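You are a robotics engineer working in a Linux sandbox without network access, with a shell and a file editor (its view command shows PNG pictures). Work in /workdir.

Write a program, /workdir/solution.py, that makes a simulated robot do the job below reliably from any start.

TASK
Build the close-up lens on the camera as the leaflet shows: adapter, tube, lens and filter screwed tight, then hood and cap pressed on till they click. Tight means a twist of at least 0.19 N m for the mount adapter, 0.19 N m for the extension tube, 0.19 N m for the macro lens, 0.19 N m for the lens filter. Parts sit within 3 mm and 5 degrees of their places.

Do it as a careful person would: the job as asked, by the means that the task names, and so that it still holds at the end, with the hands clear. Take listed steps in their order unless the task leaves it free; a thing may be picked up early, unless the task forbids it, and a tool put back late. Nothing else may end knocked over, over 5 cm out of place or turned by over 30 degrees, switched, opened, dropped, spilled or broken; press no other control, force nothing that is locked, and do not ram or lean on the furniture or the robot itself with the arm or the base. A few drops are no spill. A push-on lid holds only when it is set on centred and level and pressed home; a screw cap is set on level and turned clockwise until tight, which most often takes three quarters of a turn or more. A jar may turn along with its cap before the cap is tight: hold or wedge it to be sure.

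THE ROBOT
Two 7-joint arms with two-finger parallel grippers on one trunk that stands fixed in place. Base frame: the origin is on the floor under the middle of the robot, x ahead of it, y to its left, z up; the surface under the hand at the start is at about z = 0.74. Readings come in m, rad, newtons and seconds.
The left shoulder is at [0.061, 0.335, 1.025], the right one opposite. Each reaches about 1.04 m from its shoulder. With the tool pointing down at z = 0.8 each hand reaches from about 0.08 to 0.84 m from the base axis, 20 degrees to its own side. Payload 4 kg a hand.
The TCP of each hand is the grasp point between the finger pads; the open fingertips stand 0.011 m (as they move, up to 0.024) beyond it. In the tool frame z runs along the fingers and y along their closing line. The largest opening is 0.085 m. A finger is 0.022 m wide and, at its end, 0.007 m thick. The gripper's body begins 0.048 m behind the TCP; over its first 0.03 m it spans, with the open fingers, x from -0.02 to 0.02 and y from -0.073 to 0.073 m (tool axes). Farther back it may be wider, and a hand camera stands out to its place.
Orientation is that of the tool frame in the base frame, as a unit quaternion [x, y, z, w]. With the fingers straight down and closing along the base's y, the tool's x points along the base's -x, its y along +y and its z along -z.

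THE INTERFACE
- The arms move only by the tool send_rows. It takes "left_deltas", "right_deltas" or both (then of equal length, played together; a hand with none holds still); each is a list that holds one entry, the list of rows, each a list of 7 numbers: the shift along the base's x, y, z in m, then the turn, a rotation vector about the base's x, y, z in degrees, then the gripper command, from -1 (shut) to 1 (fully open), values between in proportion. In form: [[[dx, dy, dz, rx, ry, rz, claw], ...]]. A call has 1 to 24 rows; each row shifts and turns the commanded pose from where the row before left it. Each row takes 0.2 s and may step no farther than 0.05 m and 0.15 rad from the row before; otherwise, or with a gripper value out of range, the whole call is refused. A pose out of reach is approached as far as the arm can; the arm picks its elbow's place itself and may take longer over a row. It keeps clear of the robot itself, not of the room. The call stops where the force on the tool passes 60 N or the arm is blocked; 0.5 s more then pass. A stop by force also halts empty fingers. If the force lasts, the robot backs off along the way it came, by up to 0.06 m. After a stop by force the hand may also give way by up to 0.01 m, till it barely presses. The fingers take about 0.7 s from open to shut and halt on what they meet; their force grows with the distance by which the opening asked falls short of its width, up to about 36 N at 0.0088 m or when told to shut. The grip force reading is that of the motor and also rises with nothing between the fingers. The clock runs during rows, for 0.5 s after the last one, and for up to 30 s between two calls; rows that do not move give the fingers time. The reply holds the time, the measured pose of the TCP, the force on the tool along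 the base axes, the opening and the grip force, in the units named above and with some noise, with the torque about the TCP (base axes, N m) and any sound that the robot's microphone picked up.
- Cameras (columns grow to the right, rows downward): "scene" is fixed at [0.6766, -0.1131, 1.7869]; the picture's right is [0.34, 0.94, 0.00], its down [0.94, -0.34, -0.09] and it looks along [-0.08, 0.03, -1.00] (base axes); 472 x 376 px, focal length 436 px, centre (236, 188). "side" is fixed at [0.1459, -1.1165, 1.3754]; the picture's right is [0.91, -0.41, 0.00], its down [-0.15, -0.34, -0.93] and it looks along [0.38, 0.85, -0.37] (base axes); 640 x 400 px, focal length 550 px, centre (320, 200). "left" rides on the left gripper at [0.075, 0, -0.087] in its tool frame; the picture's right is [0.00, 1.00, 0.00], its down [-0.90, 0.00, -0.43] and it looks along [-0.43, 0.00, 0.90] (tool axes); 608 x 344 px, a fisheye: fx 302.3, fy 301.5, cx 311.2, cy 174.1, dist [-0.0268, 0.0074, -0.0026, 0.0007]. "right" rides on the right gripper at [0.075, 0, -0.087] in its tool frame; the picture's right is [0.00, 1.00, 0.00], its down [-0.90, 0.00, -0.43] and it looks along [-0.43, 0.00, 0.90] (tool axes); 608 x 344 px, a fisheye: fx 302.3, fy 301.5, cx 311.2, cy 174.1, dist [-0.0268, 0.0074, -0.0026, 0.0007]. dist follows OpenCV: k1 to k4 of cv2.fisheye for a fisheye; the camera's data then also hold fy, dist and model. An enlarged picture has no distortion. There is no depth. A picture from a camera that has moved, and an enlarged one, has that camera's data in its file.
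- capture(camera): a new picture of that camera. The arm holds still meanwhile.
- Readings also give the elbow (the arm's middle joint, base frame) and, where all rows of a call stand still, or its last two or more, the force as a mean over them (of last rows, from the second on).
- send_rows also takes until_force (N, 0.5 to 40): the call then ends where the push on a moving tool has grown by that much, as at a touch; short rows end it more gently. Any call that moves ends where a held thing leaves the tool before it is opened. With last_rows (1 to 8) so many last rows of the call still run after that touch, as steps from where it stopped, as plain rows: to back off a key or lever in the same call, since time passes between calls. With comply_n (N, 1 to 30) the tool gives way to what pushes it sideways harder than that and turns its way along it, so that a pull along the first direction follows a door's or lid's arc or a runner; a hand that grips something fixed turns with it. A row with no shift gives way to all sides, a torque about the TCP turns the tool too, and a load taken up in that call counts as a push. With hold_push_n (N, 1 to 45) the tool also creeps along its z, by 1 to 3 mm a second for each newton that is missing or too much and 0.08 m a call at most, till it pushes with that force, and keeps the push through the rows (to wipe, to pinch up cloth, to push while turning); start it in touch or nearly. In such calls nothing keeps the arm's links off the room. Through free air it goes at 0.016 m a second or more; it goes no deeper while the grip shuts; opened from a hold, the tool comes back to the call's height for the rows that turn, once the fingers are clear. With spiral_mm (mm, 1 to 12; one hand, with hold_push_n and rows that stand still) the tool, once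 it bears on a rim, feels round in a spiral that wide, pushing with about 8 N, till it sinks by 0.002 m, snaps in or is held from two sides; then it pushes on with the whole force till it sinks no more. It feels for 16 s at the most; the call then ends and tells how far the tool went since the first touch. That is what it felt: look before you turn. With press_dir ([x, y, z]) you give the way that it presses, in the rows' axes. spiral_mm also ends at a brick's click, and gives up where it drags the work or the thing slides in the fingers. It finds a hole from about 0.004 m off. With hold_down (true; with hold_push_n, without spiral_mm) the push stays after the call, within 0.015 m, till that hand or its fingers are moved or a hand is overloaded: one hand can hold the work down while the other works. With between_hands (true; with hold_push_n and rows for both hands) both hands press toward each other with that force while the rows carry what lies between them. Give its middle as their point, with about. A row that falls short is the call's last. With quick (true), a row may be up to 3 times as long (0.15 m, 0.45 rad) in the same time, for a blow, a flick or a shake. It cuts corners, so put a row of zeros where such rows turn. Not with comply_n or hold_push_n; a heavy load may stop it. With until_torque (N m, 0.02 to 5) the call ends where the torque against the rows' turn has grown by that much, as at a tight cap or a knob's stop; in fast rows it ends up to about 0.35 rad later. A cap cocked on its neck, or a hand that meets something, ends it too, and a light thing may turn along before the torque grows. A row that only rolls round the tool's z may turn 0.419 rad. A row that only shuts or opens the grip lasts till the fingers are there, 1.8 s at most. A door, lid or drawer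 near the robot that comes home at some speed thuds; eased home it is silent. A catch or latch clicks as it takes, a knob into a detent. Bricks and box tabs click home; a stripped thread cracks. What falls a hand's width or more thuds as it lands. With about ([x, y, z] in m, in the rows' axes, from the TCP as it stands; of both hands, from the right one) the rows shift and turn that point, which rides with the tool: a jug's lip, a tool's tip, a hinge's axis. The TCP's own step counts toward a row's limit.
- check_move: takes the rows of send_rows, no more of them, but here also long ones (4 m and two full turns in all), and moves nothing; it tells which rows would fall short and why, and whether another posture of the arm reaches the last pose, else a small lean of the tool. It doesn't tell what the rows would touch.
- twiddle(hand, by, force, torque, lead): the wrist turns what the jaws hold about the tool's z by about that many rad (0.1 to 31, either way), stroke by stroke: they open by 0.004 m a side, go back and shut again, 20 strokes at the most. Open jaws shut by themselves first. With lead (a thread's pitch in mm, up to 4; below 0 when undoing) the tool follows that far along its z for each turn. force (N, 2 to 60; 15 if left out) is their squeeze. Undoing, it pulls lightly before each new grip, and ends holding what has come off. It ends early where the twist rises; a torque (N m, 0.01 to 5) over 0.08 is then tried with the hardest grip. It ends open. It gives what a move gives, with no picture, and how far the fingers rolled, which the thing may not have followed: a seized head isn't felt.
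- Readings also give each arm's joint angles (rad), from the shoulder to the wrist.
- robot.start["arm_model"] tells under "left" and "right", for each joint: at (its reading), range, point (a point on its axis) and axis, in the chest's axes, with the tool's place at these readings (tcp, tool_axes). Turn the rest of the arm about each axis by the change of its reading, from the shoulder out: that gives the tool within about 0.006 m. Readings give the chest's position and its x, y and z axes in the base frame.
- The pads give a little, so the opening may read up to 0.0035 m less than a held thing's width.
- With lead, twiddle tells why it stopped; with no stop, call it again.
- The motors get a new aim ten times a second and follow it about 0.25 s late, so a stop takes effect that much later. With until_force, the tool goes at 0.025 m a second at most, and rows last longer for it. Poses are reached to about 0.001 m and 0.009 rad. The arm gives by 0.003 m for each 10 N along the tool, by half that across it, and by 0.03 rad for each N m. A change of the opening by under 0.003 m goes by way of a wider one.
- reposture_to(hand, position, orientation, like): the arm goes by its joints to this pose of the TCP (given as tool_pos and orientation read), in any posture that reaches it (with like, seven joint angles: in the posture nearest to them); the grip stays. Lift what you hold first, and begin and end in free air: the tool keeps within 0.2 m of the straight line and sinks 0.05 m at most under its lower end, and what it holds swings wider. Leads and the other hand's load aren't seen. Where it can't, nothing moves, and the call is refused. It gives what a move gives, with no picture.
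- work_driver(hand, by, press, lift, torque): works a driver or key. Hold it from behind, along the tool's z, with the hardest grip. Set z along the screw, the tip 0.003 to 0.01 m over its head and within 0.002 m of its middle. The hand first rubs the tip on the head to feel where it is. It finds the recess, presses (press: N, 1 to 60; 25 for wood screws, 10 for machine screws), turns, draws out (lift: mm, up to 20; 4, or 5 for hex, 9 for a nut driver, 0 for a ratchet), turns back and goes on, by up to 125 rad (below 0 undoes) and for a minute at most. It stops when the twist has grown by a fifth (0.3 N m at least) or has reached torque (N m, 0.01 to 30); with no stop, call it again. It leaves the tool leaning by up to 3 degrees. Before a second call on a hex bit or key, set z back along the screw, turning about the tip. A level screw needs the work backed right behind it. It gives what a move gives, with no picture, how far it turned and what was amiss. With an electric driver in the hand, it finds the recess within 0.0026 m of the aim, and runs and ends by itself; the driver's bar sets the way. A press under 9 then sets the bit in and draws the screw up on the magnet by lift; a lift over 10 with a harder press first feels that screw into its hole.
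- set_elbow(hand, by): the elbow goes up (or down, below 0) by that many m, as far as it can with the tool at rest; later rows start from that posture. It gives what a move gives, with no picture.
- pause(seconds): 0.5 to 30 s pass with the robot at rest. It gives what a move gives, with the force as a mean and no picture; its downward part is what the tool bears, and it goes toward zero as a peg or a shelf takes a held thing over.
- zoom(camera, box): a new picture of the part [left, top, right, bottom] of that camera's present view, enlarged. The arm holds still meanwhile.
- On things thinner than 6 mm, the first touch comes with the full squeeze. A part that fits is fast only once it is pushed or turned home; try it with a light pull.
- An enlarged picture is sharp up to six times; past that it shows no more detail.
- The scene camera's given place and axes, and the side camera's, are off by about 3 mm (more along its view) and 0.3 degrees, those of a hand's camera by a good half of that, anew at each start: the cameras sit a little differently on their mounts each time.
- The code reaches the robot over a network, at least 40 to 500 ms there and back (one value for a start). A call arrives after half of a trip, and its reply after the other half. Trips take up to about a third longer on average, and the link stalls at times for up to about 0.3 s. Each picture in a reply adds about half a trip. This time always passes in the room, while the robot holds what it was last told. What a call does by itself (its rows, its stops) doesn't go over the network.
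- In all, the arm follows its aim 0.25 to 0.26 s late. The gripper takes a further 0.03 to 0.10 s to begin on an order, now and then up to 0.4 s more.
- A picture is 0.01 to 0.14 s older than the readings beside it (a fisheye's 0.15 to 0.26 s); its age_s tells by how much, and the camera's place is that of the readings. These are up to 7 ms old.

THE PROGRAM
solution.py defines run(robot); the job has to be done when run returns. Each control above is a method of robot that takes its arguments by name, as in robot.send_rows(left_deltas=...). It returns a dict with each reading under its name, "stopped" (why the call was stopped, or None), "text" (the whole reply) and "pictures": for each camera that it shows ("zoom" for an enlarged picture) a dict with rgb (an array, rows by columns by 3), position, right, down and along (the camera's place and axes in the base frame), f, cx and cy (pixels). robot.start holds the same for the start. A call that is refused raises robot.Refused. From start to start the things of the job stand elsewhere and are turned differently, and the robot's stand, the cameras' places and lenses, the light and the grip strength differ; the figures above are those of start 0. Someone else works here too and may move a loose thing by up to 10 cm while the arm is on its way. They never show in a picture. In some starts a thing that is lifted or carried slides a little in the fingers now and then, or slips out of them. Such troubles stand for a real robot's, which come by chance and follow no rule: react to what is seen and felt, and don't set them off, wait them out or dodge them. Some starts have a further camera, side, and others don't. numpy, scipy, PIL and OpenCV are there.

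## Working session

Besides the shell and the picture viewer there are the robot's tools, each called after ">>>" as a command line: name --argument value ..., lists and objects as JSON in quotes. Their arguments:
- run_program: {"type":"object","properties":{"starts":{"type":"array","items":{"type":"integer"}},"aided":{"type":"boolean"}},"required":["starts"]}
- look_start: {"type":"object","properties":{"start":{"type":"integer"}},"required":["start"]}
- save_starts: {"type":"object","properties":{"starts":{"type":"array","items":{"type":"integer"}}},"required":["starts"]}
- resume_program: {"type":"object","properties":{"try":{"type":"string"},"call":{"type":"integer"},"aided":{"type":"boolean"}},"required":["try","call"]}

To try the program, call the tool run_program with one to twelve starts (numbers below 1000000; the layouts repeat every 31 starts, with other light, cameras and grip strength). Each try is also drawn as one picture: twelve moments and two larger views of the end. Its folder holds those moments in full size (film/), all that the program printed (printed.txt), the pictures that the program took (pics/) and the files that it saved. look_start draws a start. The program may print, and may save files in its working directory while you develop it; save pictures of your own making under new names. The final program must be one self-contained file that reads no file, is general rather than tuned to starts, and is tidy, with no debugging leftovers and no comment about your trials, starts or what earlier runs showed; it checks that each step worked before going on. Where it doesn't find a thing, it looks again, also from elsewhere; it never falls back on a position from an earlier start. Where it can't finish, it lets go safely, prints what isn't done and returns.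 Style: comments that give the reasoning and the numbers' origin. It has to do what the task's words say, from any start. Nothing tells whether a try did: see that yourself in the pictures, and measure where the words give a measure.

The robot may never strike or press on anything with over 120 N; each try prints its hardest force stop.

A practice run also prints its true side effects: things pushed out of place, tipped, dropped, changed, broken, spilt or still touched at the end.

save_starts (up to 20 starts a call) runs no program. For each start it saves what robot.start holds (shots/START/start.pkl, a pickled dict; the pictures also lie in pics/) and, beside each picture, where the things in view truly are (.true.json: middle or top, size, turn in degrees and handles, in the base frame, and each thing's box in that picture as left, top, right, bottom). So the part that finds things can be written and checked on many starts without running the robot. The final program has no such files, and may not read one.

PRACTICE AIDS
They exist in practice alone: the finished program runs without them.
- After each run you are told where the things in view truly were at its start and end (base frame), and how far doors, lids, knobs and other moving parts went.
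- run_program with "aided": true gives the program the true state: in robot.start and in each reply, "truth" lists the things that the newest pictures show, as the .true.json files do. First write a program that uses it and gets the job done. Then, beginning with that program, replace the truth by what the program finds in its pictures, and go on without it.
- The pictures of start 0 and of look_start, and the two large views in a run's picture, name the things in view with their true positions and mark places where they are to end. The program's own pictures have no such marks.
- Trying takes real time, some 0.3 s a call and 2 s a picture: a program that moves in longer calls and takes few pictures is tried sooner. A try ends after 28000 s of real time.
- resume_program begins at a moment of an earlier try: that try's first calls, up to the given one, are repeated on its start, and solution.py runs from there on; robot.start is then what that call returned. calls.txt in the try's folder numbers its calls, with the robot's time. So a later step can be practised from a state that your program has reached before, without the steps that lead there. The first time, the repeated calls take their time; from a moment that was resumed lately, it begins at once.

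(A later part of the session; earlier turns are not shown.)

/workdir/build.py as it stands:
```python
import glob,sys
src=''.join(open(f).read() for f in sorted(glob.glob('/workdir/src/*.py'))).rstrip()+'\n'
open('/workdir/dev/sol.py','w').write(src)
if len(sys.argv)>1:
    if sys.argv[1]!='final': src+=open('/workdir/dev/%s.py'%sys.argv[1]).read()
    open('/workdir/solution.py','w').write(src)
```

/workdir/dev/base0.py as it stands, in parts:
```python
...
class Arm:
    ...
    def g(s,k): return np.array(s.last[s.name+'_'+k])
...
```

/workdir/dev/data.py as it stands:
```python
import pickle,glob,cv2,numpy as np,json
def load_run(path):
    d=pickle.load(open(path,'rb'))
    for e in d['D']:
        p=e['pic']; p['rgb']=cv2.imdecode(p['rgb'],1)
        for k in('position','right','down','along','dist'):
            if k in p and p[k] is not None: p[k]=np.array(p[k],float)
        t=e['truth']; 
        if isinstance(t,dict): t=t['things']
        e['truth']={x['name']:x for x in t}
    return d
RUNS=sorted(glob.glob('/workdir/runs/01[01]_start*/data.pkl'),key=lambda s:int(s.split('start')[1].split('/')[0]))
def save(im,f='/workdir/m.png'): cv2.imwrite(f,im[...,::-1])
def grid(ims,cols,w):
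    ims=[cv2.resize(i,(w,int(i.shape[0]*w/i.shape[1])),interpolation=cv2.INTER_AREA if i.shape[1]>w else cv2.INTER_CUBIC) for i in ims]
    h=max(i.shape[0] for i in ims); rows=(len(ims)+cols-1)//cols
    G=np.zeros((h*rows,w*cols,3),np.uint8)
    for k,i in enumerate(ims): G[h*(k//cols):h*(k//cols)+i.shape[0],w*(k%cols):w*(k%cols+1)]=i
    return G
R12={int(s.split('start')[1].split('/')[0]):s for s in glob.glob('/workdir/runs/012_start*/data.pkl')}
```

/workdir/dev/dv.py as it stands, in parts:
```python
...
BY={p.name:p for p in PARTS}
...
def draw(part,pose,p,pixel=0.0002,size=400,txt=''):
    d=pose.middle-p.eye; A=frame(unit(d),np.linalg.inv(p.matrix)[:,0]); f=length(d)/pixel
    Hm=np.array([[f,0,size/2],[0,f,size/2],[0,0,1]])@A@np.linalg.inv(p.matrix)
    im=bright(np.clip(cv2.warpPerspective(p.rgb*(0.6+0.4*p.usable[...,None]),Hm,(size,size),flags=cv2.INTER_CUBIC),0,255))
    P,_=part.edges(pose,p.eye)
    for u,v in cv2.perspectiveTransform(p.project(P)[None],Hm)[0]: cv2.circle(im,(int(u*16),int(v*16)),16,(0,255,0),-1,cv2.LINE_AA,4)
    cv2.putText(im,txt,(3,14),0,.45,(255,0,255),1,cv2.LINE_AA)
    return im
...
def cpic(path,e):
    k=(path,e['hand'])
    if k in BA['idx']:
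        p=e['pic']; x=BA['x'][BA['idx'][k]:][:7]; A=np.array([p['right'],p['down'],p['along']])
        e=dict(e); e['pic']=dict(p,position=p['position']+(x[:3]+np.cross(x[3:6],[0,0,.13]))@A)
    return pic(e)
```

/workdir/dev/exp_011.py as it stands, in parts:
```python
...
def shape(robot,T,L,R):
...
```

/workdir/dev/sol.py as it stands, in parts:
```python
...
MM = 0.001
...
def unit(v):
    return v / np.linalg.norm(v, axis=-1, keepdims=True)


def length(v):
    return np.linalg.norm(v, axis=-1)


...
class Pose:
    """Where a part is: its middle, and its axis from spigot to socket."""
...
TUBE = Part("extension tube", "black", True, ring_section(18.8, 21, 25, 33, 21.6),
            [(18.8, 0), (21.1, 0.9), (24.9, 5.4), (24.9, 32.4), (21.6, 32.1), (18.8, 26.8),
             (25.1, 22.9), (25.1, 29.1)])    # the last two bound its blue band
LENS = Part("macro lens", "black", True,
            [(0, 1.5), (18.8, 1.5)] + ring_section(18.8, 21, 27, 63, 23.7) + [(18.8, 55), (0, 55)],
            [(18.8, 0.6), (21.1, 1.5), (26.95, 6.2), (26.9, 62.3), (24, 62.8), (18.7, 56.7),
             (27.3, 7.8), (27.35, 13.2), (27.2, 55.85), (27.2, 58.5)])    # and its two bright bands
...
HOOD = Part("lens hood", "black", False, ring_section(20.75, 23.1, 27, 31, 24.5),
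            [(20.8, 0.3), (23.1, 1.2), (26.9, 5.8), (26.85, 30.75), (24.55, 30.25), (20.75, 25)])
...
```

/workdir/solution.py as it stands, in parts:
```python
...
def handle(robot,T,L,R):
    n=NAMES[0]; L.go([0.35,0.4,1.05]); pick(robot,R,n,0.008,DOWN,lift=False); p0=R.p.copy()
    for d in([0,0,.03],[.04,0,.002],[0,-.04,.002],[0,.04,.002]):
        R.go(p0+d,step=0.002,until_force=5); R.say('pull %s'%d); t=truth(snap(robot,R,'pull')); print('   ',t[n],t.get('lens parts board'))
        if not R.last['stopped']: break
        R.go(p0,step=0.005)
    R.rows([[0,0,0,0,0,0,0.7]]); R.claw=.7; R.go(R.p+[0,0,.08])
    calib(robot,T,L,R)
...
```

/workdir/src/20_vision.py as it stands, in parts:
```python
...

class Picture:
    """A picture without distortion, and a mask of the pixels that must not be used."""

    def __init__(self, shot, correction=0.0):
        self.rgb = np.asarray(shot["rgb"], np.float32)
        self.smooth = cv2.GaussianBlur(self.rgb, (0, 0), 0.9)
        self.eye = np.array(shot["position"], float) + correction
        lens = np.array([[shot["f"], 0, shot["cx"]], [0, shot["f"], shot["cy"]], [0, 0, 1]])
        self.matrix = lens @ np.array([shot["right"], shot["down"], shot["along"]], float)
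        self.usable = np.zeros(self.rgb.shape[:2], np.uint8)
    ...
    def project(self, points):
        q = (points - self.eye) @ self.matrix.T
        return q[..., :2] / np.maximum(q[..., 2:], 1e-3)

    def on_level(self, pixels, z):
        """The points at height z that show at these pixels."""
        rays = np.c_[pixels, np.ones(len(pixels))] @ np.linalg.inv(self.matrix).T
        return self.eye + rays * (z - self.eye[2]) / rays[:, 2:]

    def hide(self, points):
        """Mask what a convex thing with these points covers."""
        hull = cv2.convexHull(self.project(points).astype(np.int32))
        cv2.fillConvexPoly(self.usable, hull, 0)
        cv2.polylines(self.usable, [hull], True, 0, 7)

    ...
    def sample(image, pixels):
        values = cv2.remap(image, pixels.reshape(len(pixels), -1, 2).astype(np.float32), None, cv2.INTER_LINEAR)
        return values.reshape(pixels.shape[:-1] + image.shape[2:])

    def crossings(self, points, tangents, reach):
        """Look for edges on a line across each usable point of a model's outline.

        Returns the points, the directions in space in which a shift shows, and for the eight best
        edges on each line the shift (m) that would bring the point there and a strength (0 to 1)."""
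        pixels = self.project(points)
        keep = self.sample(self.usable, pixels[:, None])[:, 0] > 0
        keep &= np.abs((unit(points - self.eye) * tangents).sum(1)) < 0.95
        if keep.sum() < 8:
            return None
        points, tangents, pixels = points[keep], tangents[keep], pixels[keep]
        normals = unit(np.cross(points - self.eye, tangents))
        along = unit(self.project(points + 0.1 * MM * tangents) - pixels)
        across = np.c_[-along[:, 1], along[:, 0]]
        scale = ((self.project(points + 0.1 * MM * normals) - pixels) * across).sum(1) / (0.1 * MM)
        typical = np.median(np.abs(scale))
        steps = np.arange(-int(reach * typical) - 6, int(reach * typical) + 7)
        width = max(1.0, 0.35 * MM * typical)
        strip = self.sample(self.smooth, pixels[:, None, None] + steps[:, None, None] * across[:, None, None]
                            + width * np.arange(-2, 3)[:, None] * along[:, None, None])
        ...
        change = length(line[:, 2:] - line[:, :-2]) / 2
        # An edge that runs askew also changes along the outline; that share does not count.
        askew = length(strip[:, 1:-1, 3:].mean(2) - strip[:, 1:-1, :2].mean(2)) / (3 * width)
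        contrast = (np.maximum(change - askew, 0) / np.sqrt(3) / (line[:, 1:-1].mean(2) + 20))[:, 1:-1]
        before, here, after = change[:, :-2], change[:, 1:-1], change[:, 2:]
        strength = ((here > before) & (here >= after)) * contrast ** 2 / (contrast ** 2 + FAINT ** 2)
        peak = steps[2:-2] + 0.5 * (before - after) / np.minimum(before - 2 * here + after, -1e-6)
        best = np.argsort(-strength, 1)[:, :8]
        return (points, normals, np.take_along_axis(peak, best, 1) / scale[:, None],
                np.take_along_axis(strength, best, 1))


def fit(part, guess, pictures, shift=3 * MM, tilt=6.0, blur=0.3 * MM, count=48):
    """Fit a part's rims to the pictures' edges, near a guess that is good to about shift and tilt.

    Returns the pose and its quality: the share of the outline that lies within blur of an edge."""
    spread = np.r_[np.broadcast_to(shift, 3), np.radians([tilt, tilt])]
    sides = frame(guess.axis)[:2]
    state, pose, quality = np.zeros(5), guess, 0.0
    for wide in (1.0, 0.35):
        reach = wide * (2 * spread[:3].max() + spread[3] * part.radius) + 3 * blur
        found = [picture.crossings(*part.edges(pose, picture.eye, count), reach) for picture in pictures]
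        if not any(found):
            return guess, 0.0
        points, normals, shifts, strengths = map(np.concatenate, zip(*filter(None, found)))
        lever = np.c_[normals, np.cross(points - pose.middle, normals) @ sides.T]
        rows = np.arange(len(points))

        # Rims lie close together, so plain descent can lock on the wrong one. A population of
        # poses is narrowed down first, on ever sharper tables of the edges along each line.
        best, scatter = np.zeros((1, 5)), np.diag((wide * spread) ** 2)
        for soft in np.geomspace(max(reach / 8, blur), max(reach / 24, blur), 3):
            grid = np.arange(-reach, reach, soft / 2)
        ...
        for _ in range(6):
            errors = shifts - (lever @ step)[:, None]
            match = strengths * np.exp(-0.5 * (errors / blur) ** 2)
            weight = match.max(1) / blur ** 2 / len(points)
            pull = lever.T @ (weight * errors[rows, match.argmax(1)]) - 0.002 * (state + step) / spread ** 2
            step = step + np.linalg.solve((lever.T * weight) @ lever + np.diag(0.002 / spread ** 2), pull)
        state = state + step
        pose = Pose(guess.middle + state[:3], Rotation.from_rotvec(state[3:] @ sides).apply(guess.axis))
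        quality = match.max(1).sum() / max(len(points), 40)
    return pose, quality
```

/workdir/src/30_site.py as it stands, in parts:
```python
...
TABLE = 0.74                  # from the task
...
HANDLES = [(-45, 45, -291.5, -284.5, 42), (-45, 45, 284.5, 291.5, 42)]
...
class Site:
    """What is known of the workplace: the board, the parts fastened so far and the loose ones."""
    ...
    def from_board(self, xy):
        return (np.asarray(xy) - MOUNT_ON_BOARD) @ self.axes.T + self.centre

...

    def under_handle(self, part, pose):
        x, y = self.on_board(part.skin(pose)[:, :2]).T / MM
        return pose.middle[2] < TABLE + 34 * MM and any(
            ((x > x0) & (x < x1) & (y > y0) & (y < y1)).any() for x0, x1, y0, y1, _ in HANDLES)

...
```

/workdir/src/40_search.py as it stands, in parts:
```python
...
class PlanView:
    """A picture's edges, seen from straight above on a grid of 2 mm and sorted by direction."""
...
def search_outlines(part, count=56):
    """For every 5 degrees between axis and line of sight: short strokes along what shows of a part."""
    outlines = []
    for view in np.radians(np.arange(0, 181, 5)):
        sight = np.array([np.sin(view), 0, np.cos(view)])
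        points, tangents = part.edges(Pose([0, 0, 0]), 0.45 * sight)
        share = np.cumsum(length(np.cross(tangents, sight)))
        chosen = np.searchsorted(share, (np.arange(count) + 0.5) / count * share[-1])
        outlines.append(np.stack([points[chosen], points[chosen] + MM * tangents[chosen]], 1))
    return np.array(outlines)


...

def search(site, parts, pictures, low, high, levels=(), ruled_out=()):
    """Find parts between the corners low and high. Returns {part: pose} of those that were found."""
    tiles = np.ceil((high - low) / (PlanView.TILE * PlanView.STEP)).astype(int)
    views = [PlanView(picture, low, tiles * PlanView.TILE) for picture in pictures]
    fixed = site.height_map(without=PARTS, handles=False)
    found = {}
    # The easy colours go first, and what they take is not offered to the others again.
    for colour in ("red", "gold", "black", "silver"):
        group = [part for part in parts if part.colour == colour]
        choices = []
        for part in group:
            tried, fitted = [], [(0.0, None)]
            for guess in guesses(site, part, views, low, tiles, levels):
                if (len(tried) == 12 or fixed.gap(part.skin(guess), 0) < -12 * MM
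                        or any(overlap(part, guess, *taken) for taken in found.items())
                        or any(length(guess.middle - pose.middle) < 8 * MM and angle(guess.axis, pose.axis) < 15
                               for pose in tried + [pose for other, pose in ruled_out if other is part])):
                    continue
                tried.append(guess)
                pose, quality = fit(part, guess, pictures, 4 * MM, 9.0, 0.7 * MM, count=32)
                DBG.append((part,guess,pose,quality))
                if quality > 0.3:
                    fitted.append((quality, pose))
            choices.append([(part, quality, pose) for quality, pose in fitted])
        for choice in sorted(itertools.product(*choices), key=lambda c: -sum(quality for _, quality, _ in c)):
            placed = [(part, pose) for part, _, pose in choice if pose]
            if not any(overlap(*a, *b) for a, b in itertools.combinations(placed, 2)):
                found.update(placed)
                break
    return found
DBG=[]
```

View /workdir/m.png

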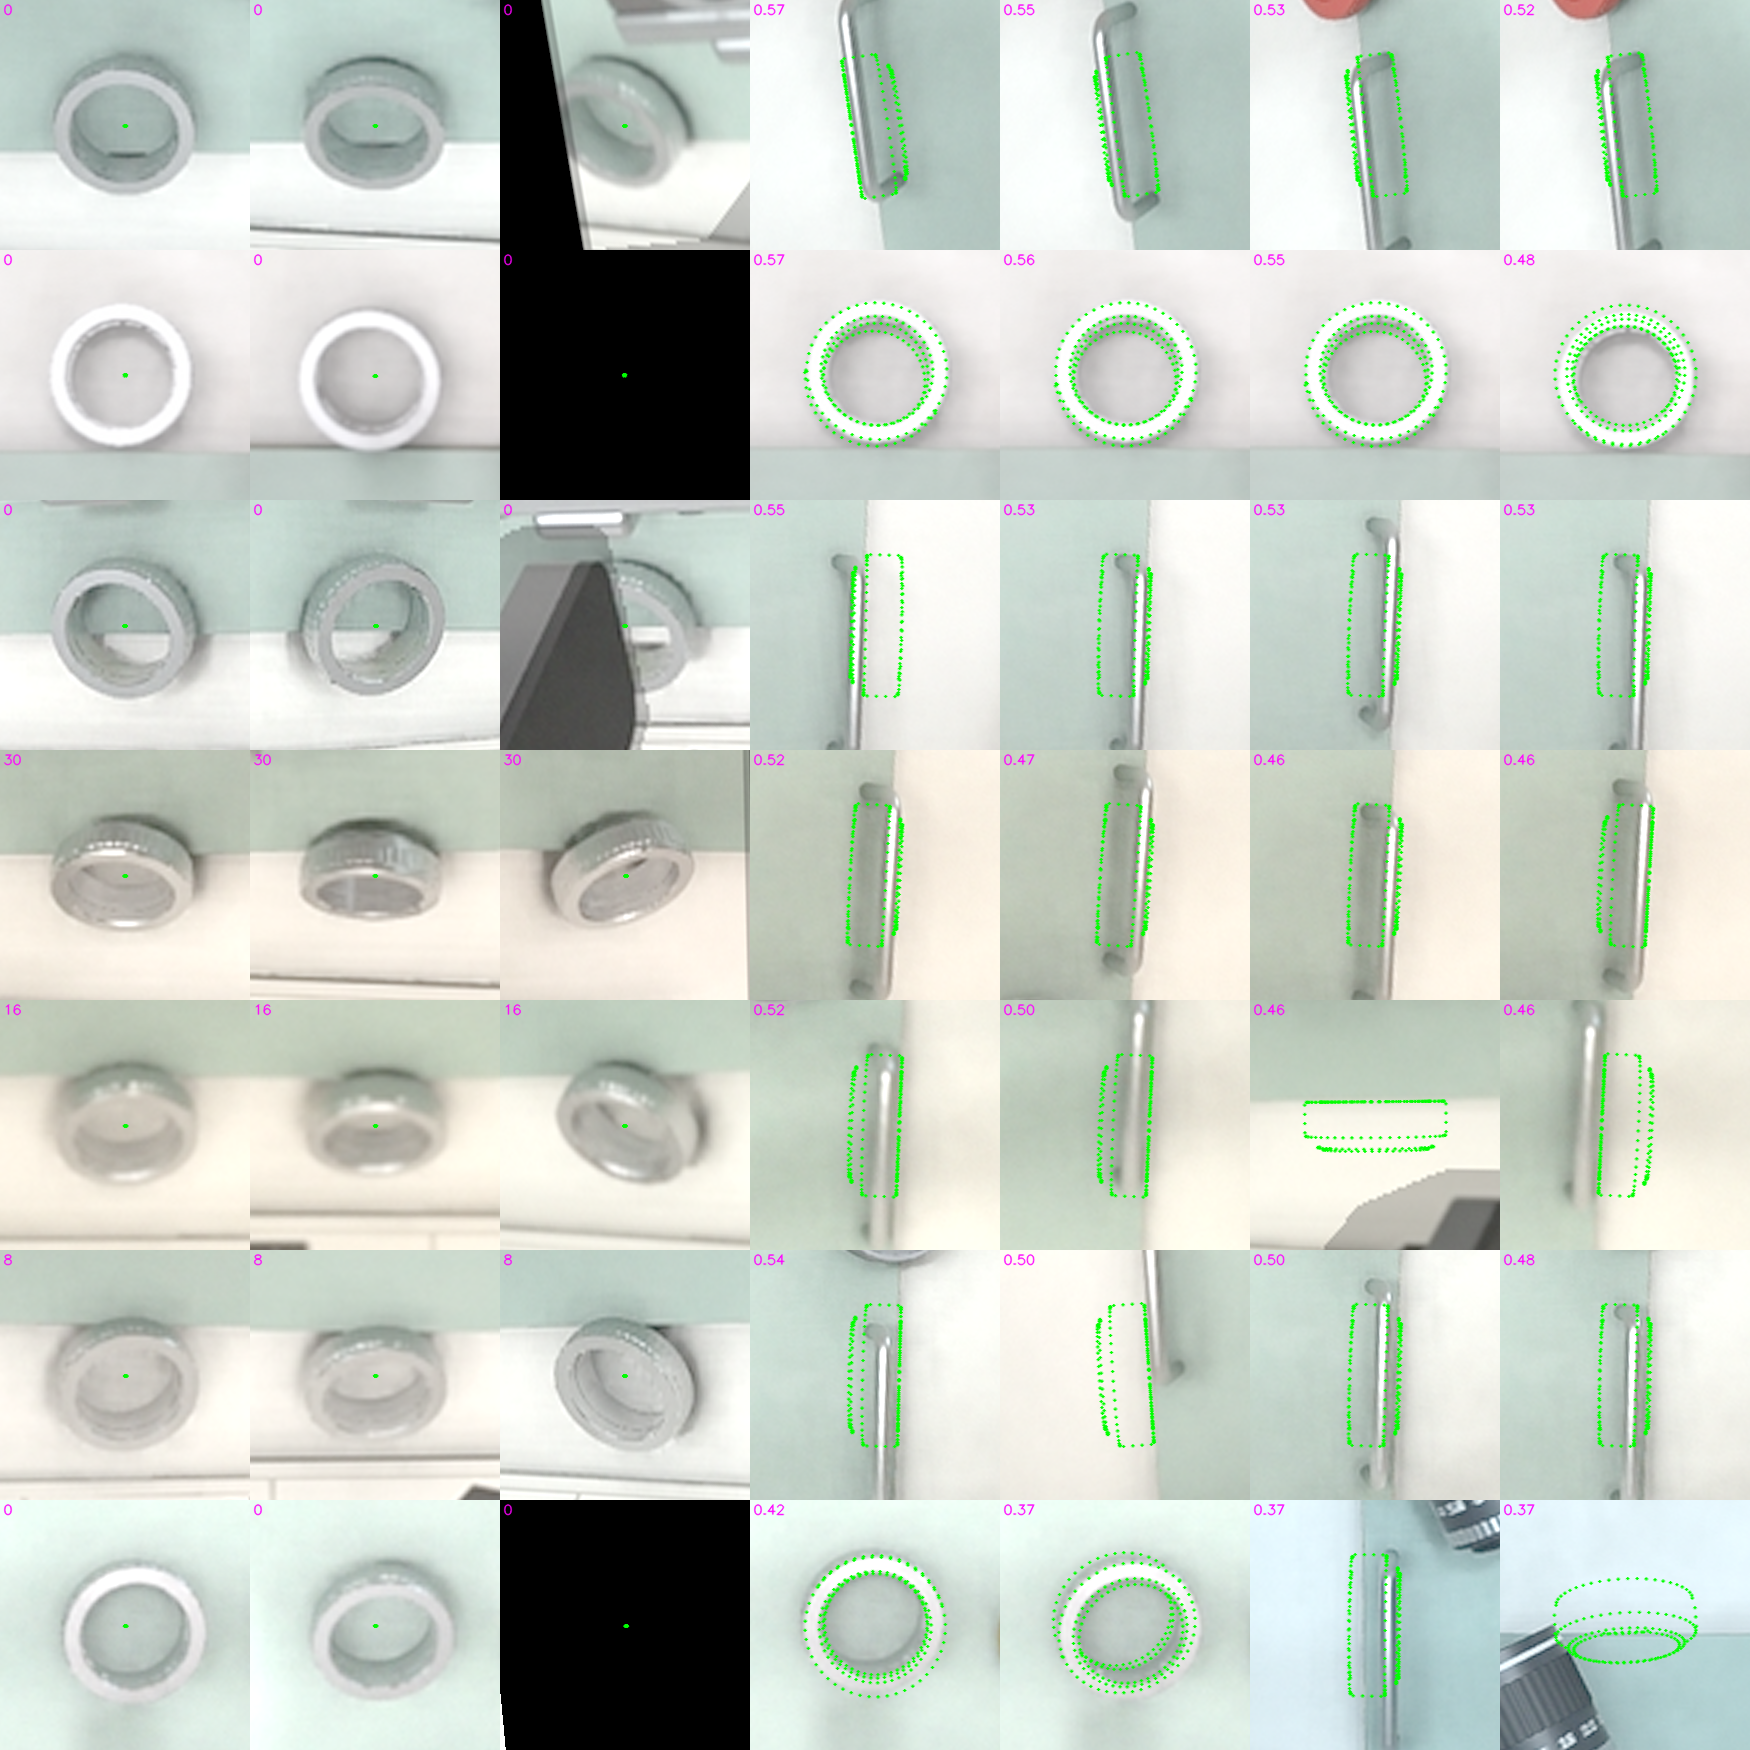

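```bash
cd /workdir; python3 - <<'E'
s=open('src/20_vision.py').read()
s=s.replace('''class Picture:
    """A picture without''','''def outline_weights(points, tangents, eye):
    """Weights (mean 1) under which rims that fall together in a view count once, and all directions
    about alike. Without them any straight edge would pass for a ring seen from its side."""
    rays = unit(points - eye)
    normals = unit(np.cross(rays, tangents))
    distance = length(points - eye).mean()
    parallel = (normals @ normals.T) ** 2
    together = ((np.abs(normals @ rays.T) < 0.8 * MM / distance) & (parallel > 0.8)
                & (rays @ rays.T > np.cos(6 * MM / distance)))
    weights = 1 / together.sum(1)
    weights /= np.square(np.square(parallel)) @ weights + 0.1 * weights.sum()
    return weights / weights.mean()


class Picture:
    """A picture without''')
s=s.replace('''        pixels = self.project(points)
        keep = self.sample(self.usable, pixels[:, None])[:, 0] > 0
''','''        pixels = self.project(points)
        keep = self.sample(self.usable, pixels[:, None])[:, 0] > 0
''').replace('''        points, tangents, pixels = points[keep], tangents[keep], pixels[keep]
''','''        weights = outline_weights(points, tangents, self.eye)[keep]
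        points, tangents, pixels = points[keep], tangents[keep], pixels[keep]
''').replace('''        return (points, normals, np.take_along_axis(peak, best, 1) / scale[:, None],
                np.take_along_axis(strength, best, 1))''','''        return (points, normals, weights, np.take_along_axis(peak, best, 1) / scale[:, None],
                np.take_along_axis(strength, best, 1) * weights[:, None])''')
s=s.replace("points, normals, shifts, strengths = map","points, normals, weights, shifts, strengths = map").replace("max(len(points), 40)","max(weights.sum(), 40)")
s=s.replace('''    for wide in (1.0, 0.35):
''','''    pictures = [picture for picture in pictures if picture.shows(guess.middle)]
    for wide in (1.0, 0.35):
''').replace('''    def on_level(self''','''    def shows(self, point):
        pixel = self.project(point)
        return (pixel > 0).all() and (pixel < self.usable.shape[::-1]).all()

    def on_level(self''')
open('src/20_vision.py','w').write(s)
s=open('src/40_search.py').read()
s=s.replace("share = np.cumsum(length(np.cross(tangents, sight)))","share = np.cumsum(outline_weights(points, tangents, 0.45 * sight))")
s=s.replace('''    views = [PlanView(picture, low''','''    for picture in pictures:
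        for rod in site.handle_rods():
            picture.hide(rod)
    views = [PlanView(picture, low''')
s=s.replace("levels=(), ruled_out=()):","levels=(), ruled_out=(), blur=0.7 * MM):").replace("9.0, 0.7 * MM, count","9.0, blur, count")
open('src/40_search.py','w').write(s)
s=open('src/30_site.py').read()
s=s.replace('''    def under_handle(''','''    def handle_rods(self):
        """The corners of the bar and the two posts of each handle."""
        for x0, x1, y0, y1, top in HANDLES:
            for xs, zs in (((x0, x1), (top - 7, top)), ((x0, x0 + 7), (11, top)), ((x1 - 7, x1), (11, top))):
                corners = MM * np.array(list(itertools.product(xs, (y0, y1), zs)))
                yield np.c_[self.from_board(corners[:, :2]), TABLE + corners[:, 2]]

    def under_handle(''')
open('src/30_site.py','w').write(s)
E
python3 build.py; cat > dev/t3.py <<'E'
from dv import *
import multiprocessing as mp
cv2.setNumThreads(1)
def one(path):
    d=load_run(path); b=np.array(d['T']['lens parts board']['centre'])[:2]; out=[]; seen=set()
    for k,e in enumerate(d['D']):
        tag=e['tag'].split(':')
        if tag[0] not in('close','hover','flipped','lying') or tag[1] not in BY or tag[1] not in e['truth'] or e['tag'] in seen: continue
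        seen.add(e['tag'])
        part=BY[tag[1]]; t=e['truth'][part.name]; c=np.array(t['centre']); site=Site(b,0.); p=cpic(path,e); sol.DBG.clear(); t0=time.time()
        if not p.shows(c): continue
        G=search(site,[part],[p],c[:2]-.041,c[:2]+.041,blur=.35*MM); dt=time.time()-t0
        good=lambda g:length(g.middle-c)<.003 and abs(g.tilt-t['tilt'])<4
        L=list(sol.DBG); qg=max([x[3] for x in L if good(x[2])],default=0); bad=max([x[3] for x in L if not good(x[2])],default=0); sol.DBG.clear()
        other=0
        if part.colour=='black':
            for o in(TUBE,LENS,HOOD):
                if o is not part: search(site,[o],[p],c[:2]-.041,c[:2]+.041,blur=.35*MM)
            other=max([x[3] for x in sol.DBG if length(x[2].middle-c)<.035],default=0)
        out.append((path,k,part.name,t['tilt'],part in G and good(G[part]),qg,bad,other,dt,G.get(part) and (G[part].middle,G[part].axis),c))
    return out
if __name__=='__main__':
    with mp.Pool(2) as pool: R=sum(pool.map(one,RUNS+list(R12.values()),1),[])
    pickle.dump(R,open('/tmp/t3.pkl','wb'))
    for n in BY:
        L=np.array([r[4:9] for r in R if r[2]==n],float); print(n,len(L),L[:,0].sum(),'good',np.percentile(L[:,1],[0,10,50]),'margin',np.percentile(L[:,1]-L[:,2],[0,10,50]),'other',np.percentile(L[:,3],[50,90,100]),L[:,4].mean())
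    for r in R:
        if not r[4]: print(r[0][14:-9],r[1:4],np.array(r[5:8]),r[9] and Pose(*r[9]),r[10])
E
cd dev; OMP_NUM_THREADS=1 timeout 570 python3 t3.py;
```

```text
mount adapter 20 20.0 good [0.6   0.656 0.725] margin [0.031 0.145 0.271] other [0. 0. 0.] 0.7297512173652649
extension tube 20 19.0 good [0.    0.679 0.754] margin [-0.516  0.078  0.259] other [0.528 0.599 0.609] 0.871485686302185
macro lens 23 20.0 good [0.    0.118 0.809] margin [-0.428 -0.131  0.231] other [0.473 0.552 0.589] 0.9062419248663861
lens filter 18 18.0 good [0.752 0.767 0.837] margin [0.041 0.114 0.204] other [0. 0. 0.] 0.628729780515035
lens hood 23 21.0 good [0.    0.565 0.754] margin [-0.825  0.201  0.289] other [0.435 0.502 0.558] 0.7239095853722614
hood cap 22 22.0 good [0.672 0.755 0.82 ] margin [0.046 0.187 0.303] other [0. 0. 0.] 0.5140189907767556
010_start9 (15, 'macro lens', 59) [0.    0.197 0.471] None [ 0.775 -0.172  0.776]
010_start13 (11, 'macro lens', 59) [0.    0.275 0.458] None [0.772 0.028 0.776]
011_start23 (11, 'extension tube', 0) [0.    0.516 0.519] (699.1 266.7 772.3 tilt 29.1 az -164) [0.696 0.265 0.767]
010_start26 (20, 'macro lens', 90) [0.    0.428 0.545] (803.7 -106.4 769.7 tilt 98.8 az -24) [ 0.803 -0.107  0.767]
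012_start16 (0, 'lens hood', 0) [0.    0.825 0.525] (597.8 150.7 767.1 tilt 0.4 az -75) [0.582 0.167 0.766]
012_start16 (8, 'lens hood', 180) [0.    0.428 0.488] (441.1 -120.4 755.7 tilt 167.9 az -159) [ 0.44  -0.119  0.755]
```

```bash
cd /workdir/dev; OMP_NUM_THREADS=1 timeout 570 python3 t2.py survey
```

```text
011_start1   17s |ada  0 XX  0/39/35 |tub  0    48/39/38 |len  0    49/41/31 |fil  0    47/44/30 |hoo  0    48/35/40 |cap 27 XX  0/54/54
010_start2   17s |ada  0    53/41/36 |tub  0    52/36/33 |len  0    57/48/24 |fil 23    49/48/ 0 |hoo 23    47/35/36 |cap  0 XX 42/46/ 0
010_start3   18s |ada  0    44/32/32 |tub 30    43/31/35 |len  8    43/43/27 |fil  0    51/44/ 0 |hoo  0    49/37/42 |cap  0 XX 47/51/37
011_start5   19s |ada  8    55/44/37 |tub  0    47/32/32 |len  0    54/46/32 |fil  0    56/56/18 |hoo 17    46/31/37 |cap  0    45/41/ 0
011_start7   22s |ada  0    58/36/34 |tub 22 XX 41/46/39 |len  0    61/51/34 |fil 22    44/36/ 0 |hoo  0    56/43/41 |cap  0 XX 44/51/ 0
010_start9   21s |ada  0    60/55/33 |tub 24    50/36/35 |len 59 XX  0/40/35 |fil  0    44/38/26 |hoo  0 XX 46/34/47 |cap 19 XX 39/44/21
011_start10  26s |ada  0    62/57/35 |tub  0    43/32/33 |len  0    55/45/19 |fil 28    48/46/18 |hoo  0    48/35/34 |cap  0 XX 43/47/ 0
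010_start12  23s |ada 20    49/35/37 |tub  9    53/37/37 |len 17    59/56/31 |fil  0    58/48/10 |hoo  0    50/34/43 |cap  0 XX 42/43/ 0
010_start13  25s |ada 23 XX  0/43/37 |tub 28    38/30/41 |len 59 XX  0/ 0/33 |fil  0 XX  0/50/ 0 |hoo  0 XX 50/48/40 |cap  7 XX 28/36/21
011_start14  24s |ada  0    52/36/41 |tub  0    56/40/52 |len  0    58/47/42 |fil  0    58/50/38 |hoo  0    61/53/44 |cap  0    47/44/24
011_start17  23s |ada  0 XX  0/43/35 |tub 29    49/31/33 |len  0    51/46/27 |fil  0    51/41/ 0 |hoo  0    54/38/37 |cap 27 XX 51/57/26
010_start19  22s |ada 20    46/37/38 |tub 26    40/34/46 |len 55    48/45/42 |fil  0    58/45/19 |hoo 17    66/49/48 |cap  0    48/39/ 0
010_start22  26s |ada  0 XX 61/60/64 |tub  0    49/41/39 |len 70    49/39/28 |fil  0    57/49/39 |hoo  0    52/37/44 |cap  0    49/40/ 0
011_start23  27s |ada  0 XX 34/26/39 |tub  0    51/38/38 |len  0    54/46/32 |fil 28    55/48/16 |hoo  0    55/43/41 |cap 29    51/46/23
010_start26  26s |ada 27    45/32/40 |tub 26 XX 43/43/38 |len 90    45/32/29 |fil 16    53/49/21 |hoo  0    49/37/39 |cap  0 XX 45/48/21
011_start28  23s |ada  0    63/47/34 |tub  9    43/42/44 |len  0    57/50/30 |fil  0    51/45/28 |hoo  0    48/39/43 |cap  0 XX 46/52/ 0
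010_start30  22s |ada 30 XX 35/25/37 |tub  0    50/40/41 |len  0    57/47/36 |fil  0    50/40/28 |hoo  0    52/42/39 |cap 15    47/42/ 0
012_start21  23s |ada  0    53/40/38 |tub 25    36/32/33 |len  0    46/41/21 |fil  0 XX  0/52/11 |hoo 20    52/37/31 |cap 19    45/42/ 0
012_start29  19s |ada 90    40/25/36 |tub  0 XX  0/37/33 |len  0 XX  0/49/26 |fil  0    37/35/ 0 |hoo  0    42/34/33 |cap180    52/41/ 0
012_start16  22s |ada  0 XX  0/48/37 |tub 23 XX  0/41/38 |len  0    49/42/34 |fil  0    49/40/20 |hoo180    51/44/39 |cap180    51/41/ 0
012_start24  18s |ada  0    49/37/45 |tub 18 XX 35/36/40 |len180    53/50/26 |fil  0    44/41/24 |hoo180    52/46/35 |cap  0 XX 39/42/20
012_start25  19s |ada 16 XX 30/26/32 |tub180    44/38/39 |len180    59/44/31 |fil  0    53/42/ 0 |hoo  0    51/39/35 |cap  7 XX 42/49/13
012_start15  20s |ada  0    50/37/34 |tub  0    46/35/32 |len 90    49/41/29 |fil  0 XX  0/53/20 |hoo 19 XX 46/44/50 |cap  7    44/41/ 0
012_start11  20s |ada  8 XX 36/25/43 |tub 18    52/40/46 |len 90    71/33/40 |fil 29    54/44/18 |hoo  0    62/49/63 |cap  0    49/48/ 0
```

```bash
cd /workdir/dev; cat > /tmp/a.py <<'E'
import sys; sys.path.insert(0,'/workdir/dev')
from dv import *
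ims=[]
for path,k in ((RUNS[13],11),(R12[16],8),(RUNS[5],15),(RUNS[8],11),(RUNS[14],20)):
    d=load_run(path); b=np.array(d['T']['lens parts board']['centre'])[:2]; e=d['D'][k]; part=BY[e['tag'].split(':')[1]]; t=e['truth'][part.name]; c=np.array(t['centre'])
    sol.LEAFLET_FOOT=.23; sol.DBG.clear(); p=cpic(path,e); G=search(Site(b,0.),[part],[p],c[:2]-.041,c[:2]+.041,blur=.35*MM)
    print(t['centre'],t['tilt']); 
    for x in sol.DBG: print('   ',x[1],x[2],round(x[3],2))
    x=max(sol.DBG,key=lambda x:x[3]); ims.append(draw(part,x[2],p,.00025,400,'%.2f'%x[3]))
    if t['tilt'] in(0,180): q=fit(part,Pose(c,UP*(1 if t['tilt']==0 else -1)),[p]); print(q); ims.append(draw(part,q[0],p,.00025,400,'%.2f'%q[1]))
save(grid(ims,4,400))
E
python3 /tmp/a.py
```

```text
[0.696, 0.265, 0.767] 0
    (699.0 268.0 772.0 tilt 167.1 az 0) (697.9 265.8 772.3 tilt 162.3 az 17) 0.47
    (699.0 266.0 761.0 tilt 167.1 az -135) (697.0 264.9 762.6 tilt 178.2 az -23) 0.49
    (701.0 268.0 774.2 tilt 25.7 az 180) (699.1 266.7 772.3 tilt 29.2 az -165) 0.53
    (705.0 264.0 777.7 tilt 77.1 az 169) (706.2 264.5 772.8 tilt 61.3 az 177) 0.36
    (701.0 272.0 777.4 tilt 51.4 az -135) (702.8 271.3 773.6 tilt 54.1 az -143) 0.36
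    (701.0 272.0 761.0 tilt 167.1 az 90) (702.2 267.6 762.9 tilt 162.3 az 23) 0.43
    (703.0 272.0 777.7 tilt 77.1 az -146) (703.2 268.5 776.0 tilt 57.0 az -156) 0.37
    (697.0 272.0 779.0 tilt 141.4 az 54) (698.4 266.2 773.3 tilt 150.1 az 17) 0.51
    (705.0 272.0 778.8 tilt 102.9 az 34) (706.4 269.9 778.5 tilt 106.9 az 27) 0.24
((696.2 265.1 768.7 tilt 0.1 az 142), np.float64(0.7817122039967359))
[0.44, -0.119, 0.755] 180
    (437.0 -120.0 760.8 tilt 167.1 az -135) (441.1 -120.5 755.7 tilt 167.9 az -159) 0.43
    (435.0 -120.0 759.4 tilt 12.9 az 0) (440.9 -120.5 749.2 tilt 7.5 az 2) 0.4
    (449.0 -122.0 768.4 tilt 77.1 az 169) (446.2 -122.3 769.1 tilt 67.2 az 173) 0.31
    (447.0 -120.0 766.9 tilt 90.0 az 180) (443.2 -119.1 767.2 tilt 86.6 az 180) 0.23
    (437.0 -112.0 767.1 tilt 51.4 az -120) (434.3 -113.8 763.6 tilt 40.1 az -128) 0.25
    (435.0 -112.0 766.9 tilt 90.0 az -158) (433.0 -116.6 768.1 tilt 90.3 az -155) 0.18
    (447.0 -112.0 765.6 tilt 38.6 az -126) (441.2 -113.2 762.2 tilt 38.4 az -116) 0.22
    (447.0 -112.0 766.9 tilt 90.0 az -146) (444.7 -111.3 768.1 tilt 89.2 az -144) 0.14
((440.3 -120.4 754.8 tilt 179.8 az -91), np.float64(0.5522868755497212))
[0.775, -0.172, 0.776] 59
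    (778.0 -169.0 777.6 tilt 115.7 az 180) (775.8 -170.5 777.4 tilt 120.9 az 179) 0.48
    (776.0 -167.0 782.9 tilt 77.1 az 0) (776.0 -170.3 779.9 tilt 70.6 az -2) 0.34
    (772.0 -175.0 770.9 tilt 0.0 az 0) (772.5 -172.7 765.0 tilt 2.8 az 155) 0.21
    (776.0 -173.0 790.4 tilt 154.3 az -60) (773.7 -175.0 790.9 tilt 154.3 az -45) 0.18
    (772.0 -151.0 787.8 tilt 51.4 az -120) (770.5 -153.7 790.7 tilt 52.1 az -127) 0.19
    (782.0 -171.0 776.8 tilt 51.4 az 0) (778.9 -170.6 778.3 tilt 49.9 az -0) 0.31
    (792.0 -171.0 767.4 tilt 90.0 az 90) (788.3 -173.3 765.4 tilt 93.3 az 87) 0.25
    (758.0 -161.0 791.9 tilt 141.4 az 90) (760.2 -159.8 795.3 tilt 146.0 az 79) 0.2
    (776.0 -139.0 771.9 tilt 77.1 az 101) (772.8 -138.9 774.0 tilt 80.1 az 98) 0.13
    (780.0 -165.0 780.9 tilt 141.4 az 54) (778.7 -164.1 775.8 tilt 138.8 az 59) 0.2
    (794.0 -135.0 767.4 tilt 90.0 az -101) (794.8 -135.7 767.4 tilt 90.1 az -103) 0.15
[0.772, 0.028, 0.776] 59
    (773.0 27.0 767.4 tilt 90.0 az -11) (774.5 26.5 767.4 tilt 85.3 az -9) 0.23
    (767.0 35.0 776.0 tilt 167.1 az 0) (766.2 33.7 780.0 tilt 165.2 az 16) 0.2
    (761.0 31.0 790.4 tilt 154.3 az -60) (763.3 31.0 788.7 tilt 157.1 az -22) 0.25
    (789.0 31.0 775.3 tilt 64.3 az 180) (789.6 31.5 778.0 tilt 53.8 az -168) 0.18
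    (763.0 35.0 776.2 tilt 25.7 az -150) (766.8 33.7 772.6 tilt 20.7 az -157) 0.22
    (767.0 39.0 786.3 tilt 64.3 az -116) (765.6 40.0 787.8 tilt 60.2 az -119) 0.2
    (767.0 27.0 782.9 tilt 77.1 az 90) (766.8 27.2 785.0 tilt 84.7 az 89) 0.24
    (785.0 27.0 779.4 tilt 154.3 az 180) (776.3 27.4 778.3 tilt 140.8 az 170) 0.29
    (779.0 35.0 776.6 tilt 38.6 az -162) (775.2 35.2 775.8 tilt 41.4 az -150) 0.19
    (769.0 35.0 784.1 tilt 102.9 az -90) (767.3 36.0 785.3 tilt 96.8 az -90) 0.28
    (781.0 35.0 767.4 tilt 90.0 az 169) (777.4 29.6 766.0 tilt 94.8 az 172) 0.22
[0.803, -0.107, 0.767] 90
    (802.0 -106.0 773.1 tilt 102.9 az -23) (803.5 -106.7 769.6 tilt 98.2 az -22) 0.42
    (808.0 -108.0 771.9 tilt 77.1 az 158) (807.0 -108.6 769.6 tilt 87.8 az 157) 0.39
    (762.0 -94.0 780.9 tilt 141.4 az 18) (762.1 -92.6 781.6 tilt 142.1 az 22) 0.18
    (808.0 -98.0 776.8 tilt 51.4 az -120) (810.3 -98.7 775.1 tilt 46.3 az -126) 0.2
    (832.0 -92.0 767.4 tilt 90.0 az 34) (833.7 -92.1 766.7 tilt 102.9 az 34) 0.14
    (802.0 -96.0 786.3 tilt 64.3 az -103) (802.2 -95.7 786.0 tilt 58.0 az -95) 0.15
    (792.0 -100.0 784.1 tilt 102.9 az -11) (794.0 -105.3 778.8 tilt 95.7 az -24) 0.37
```

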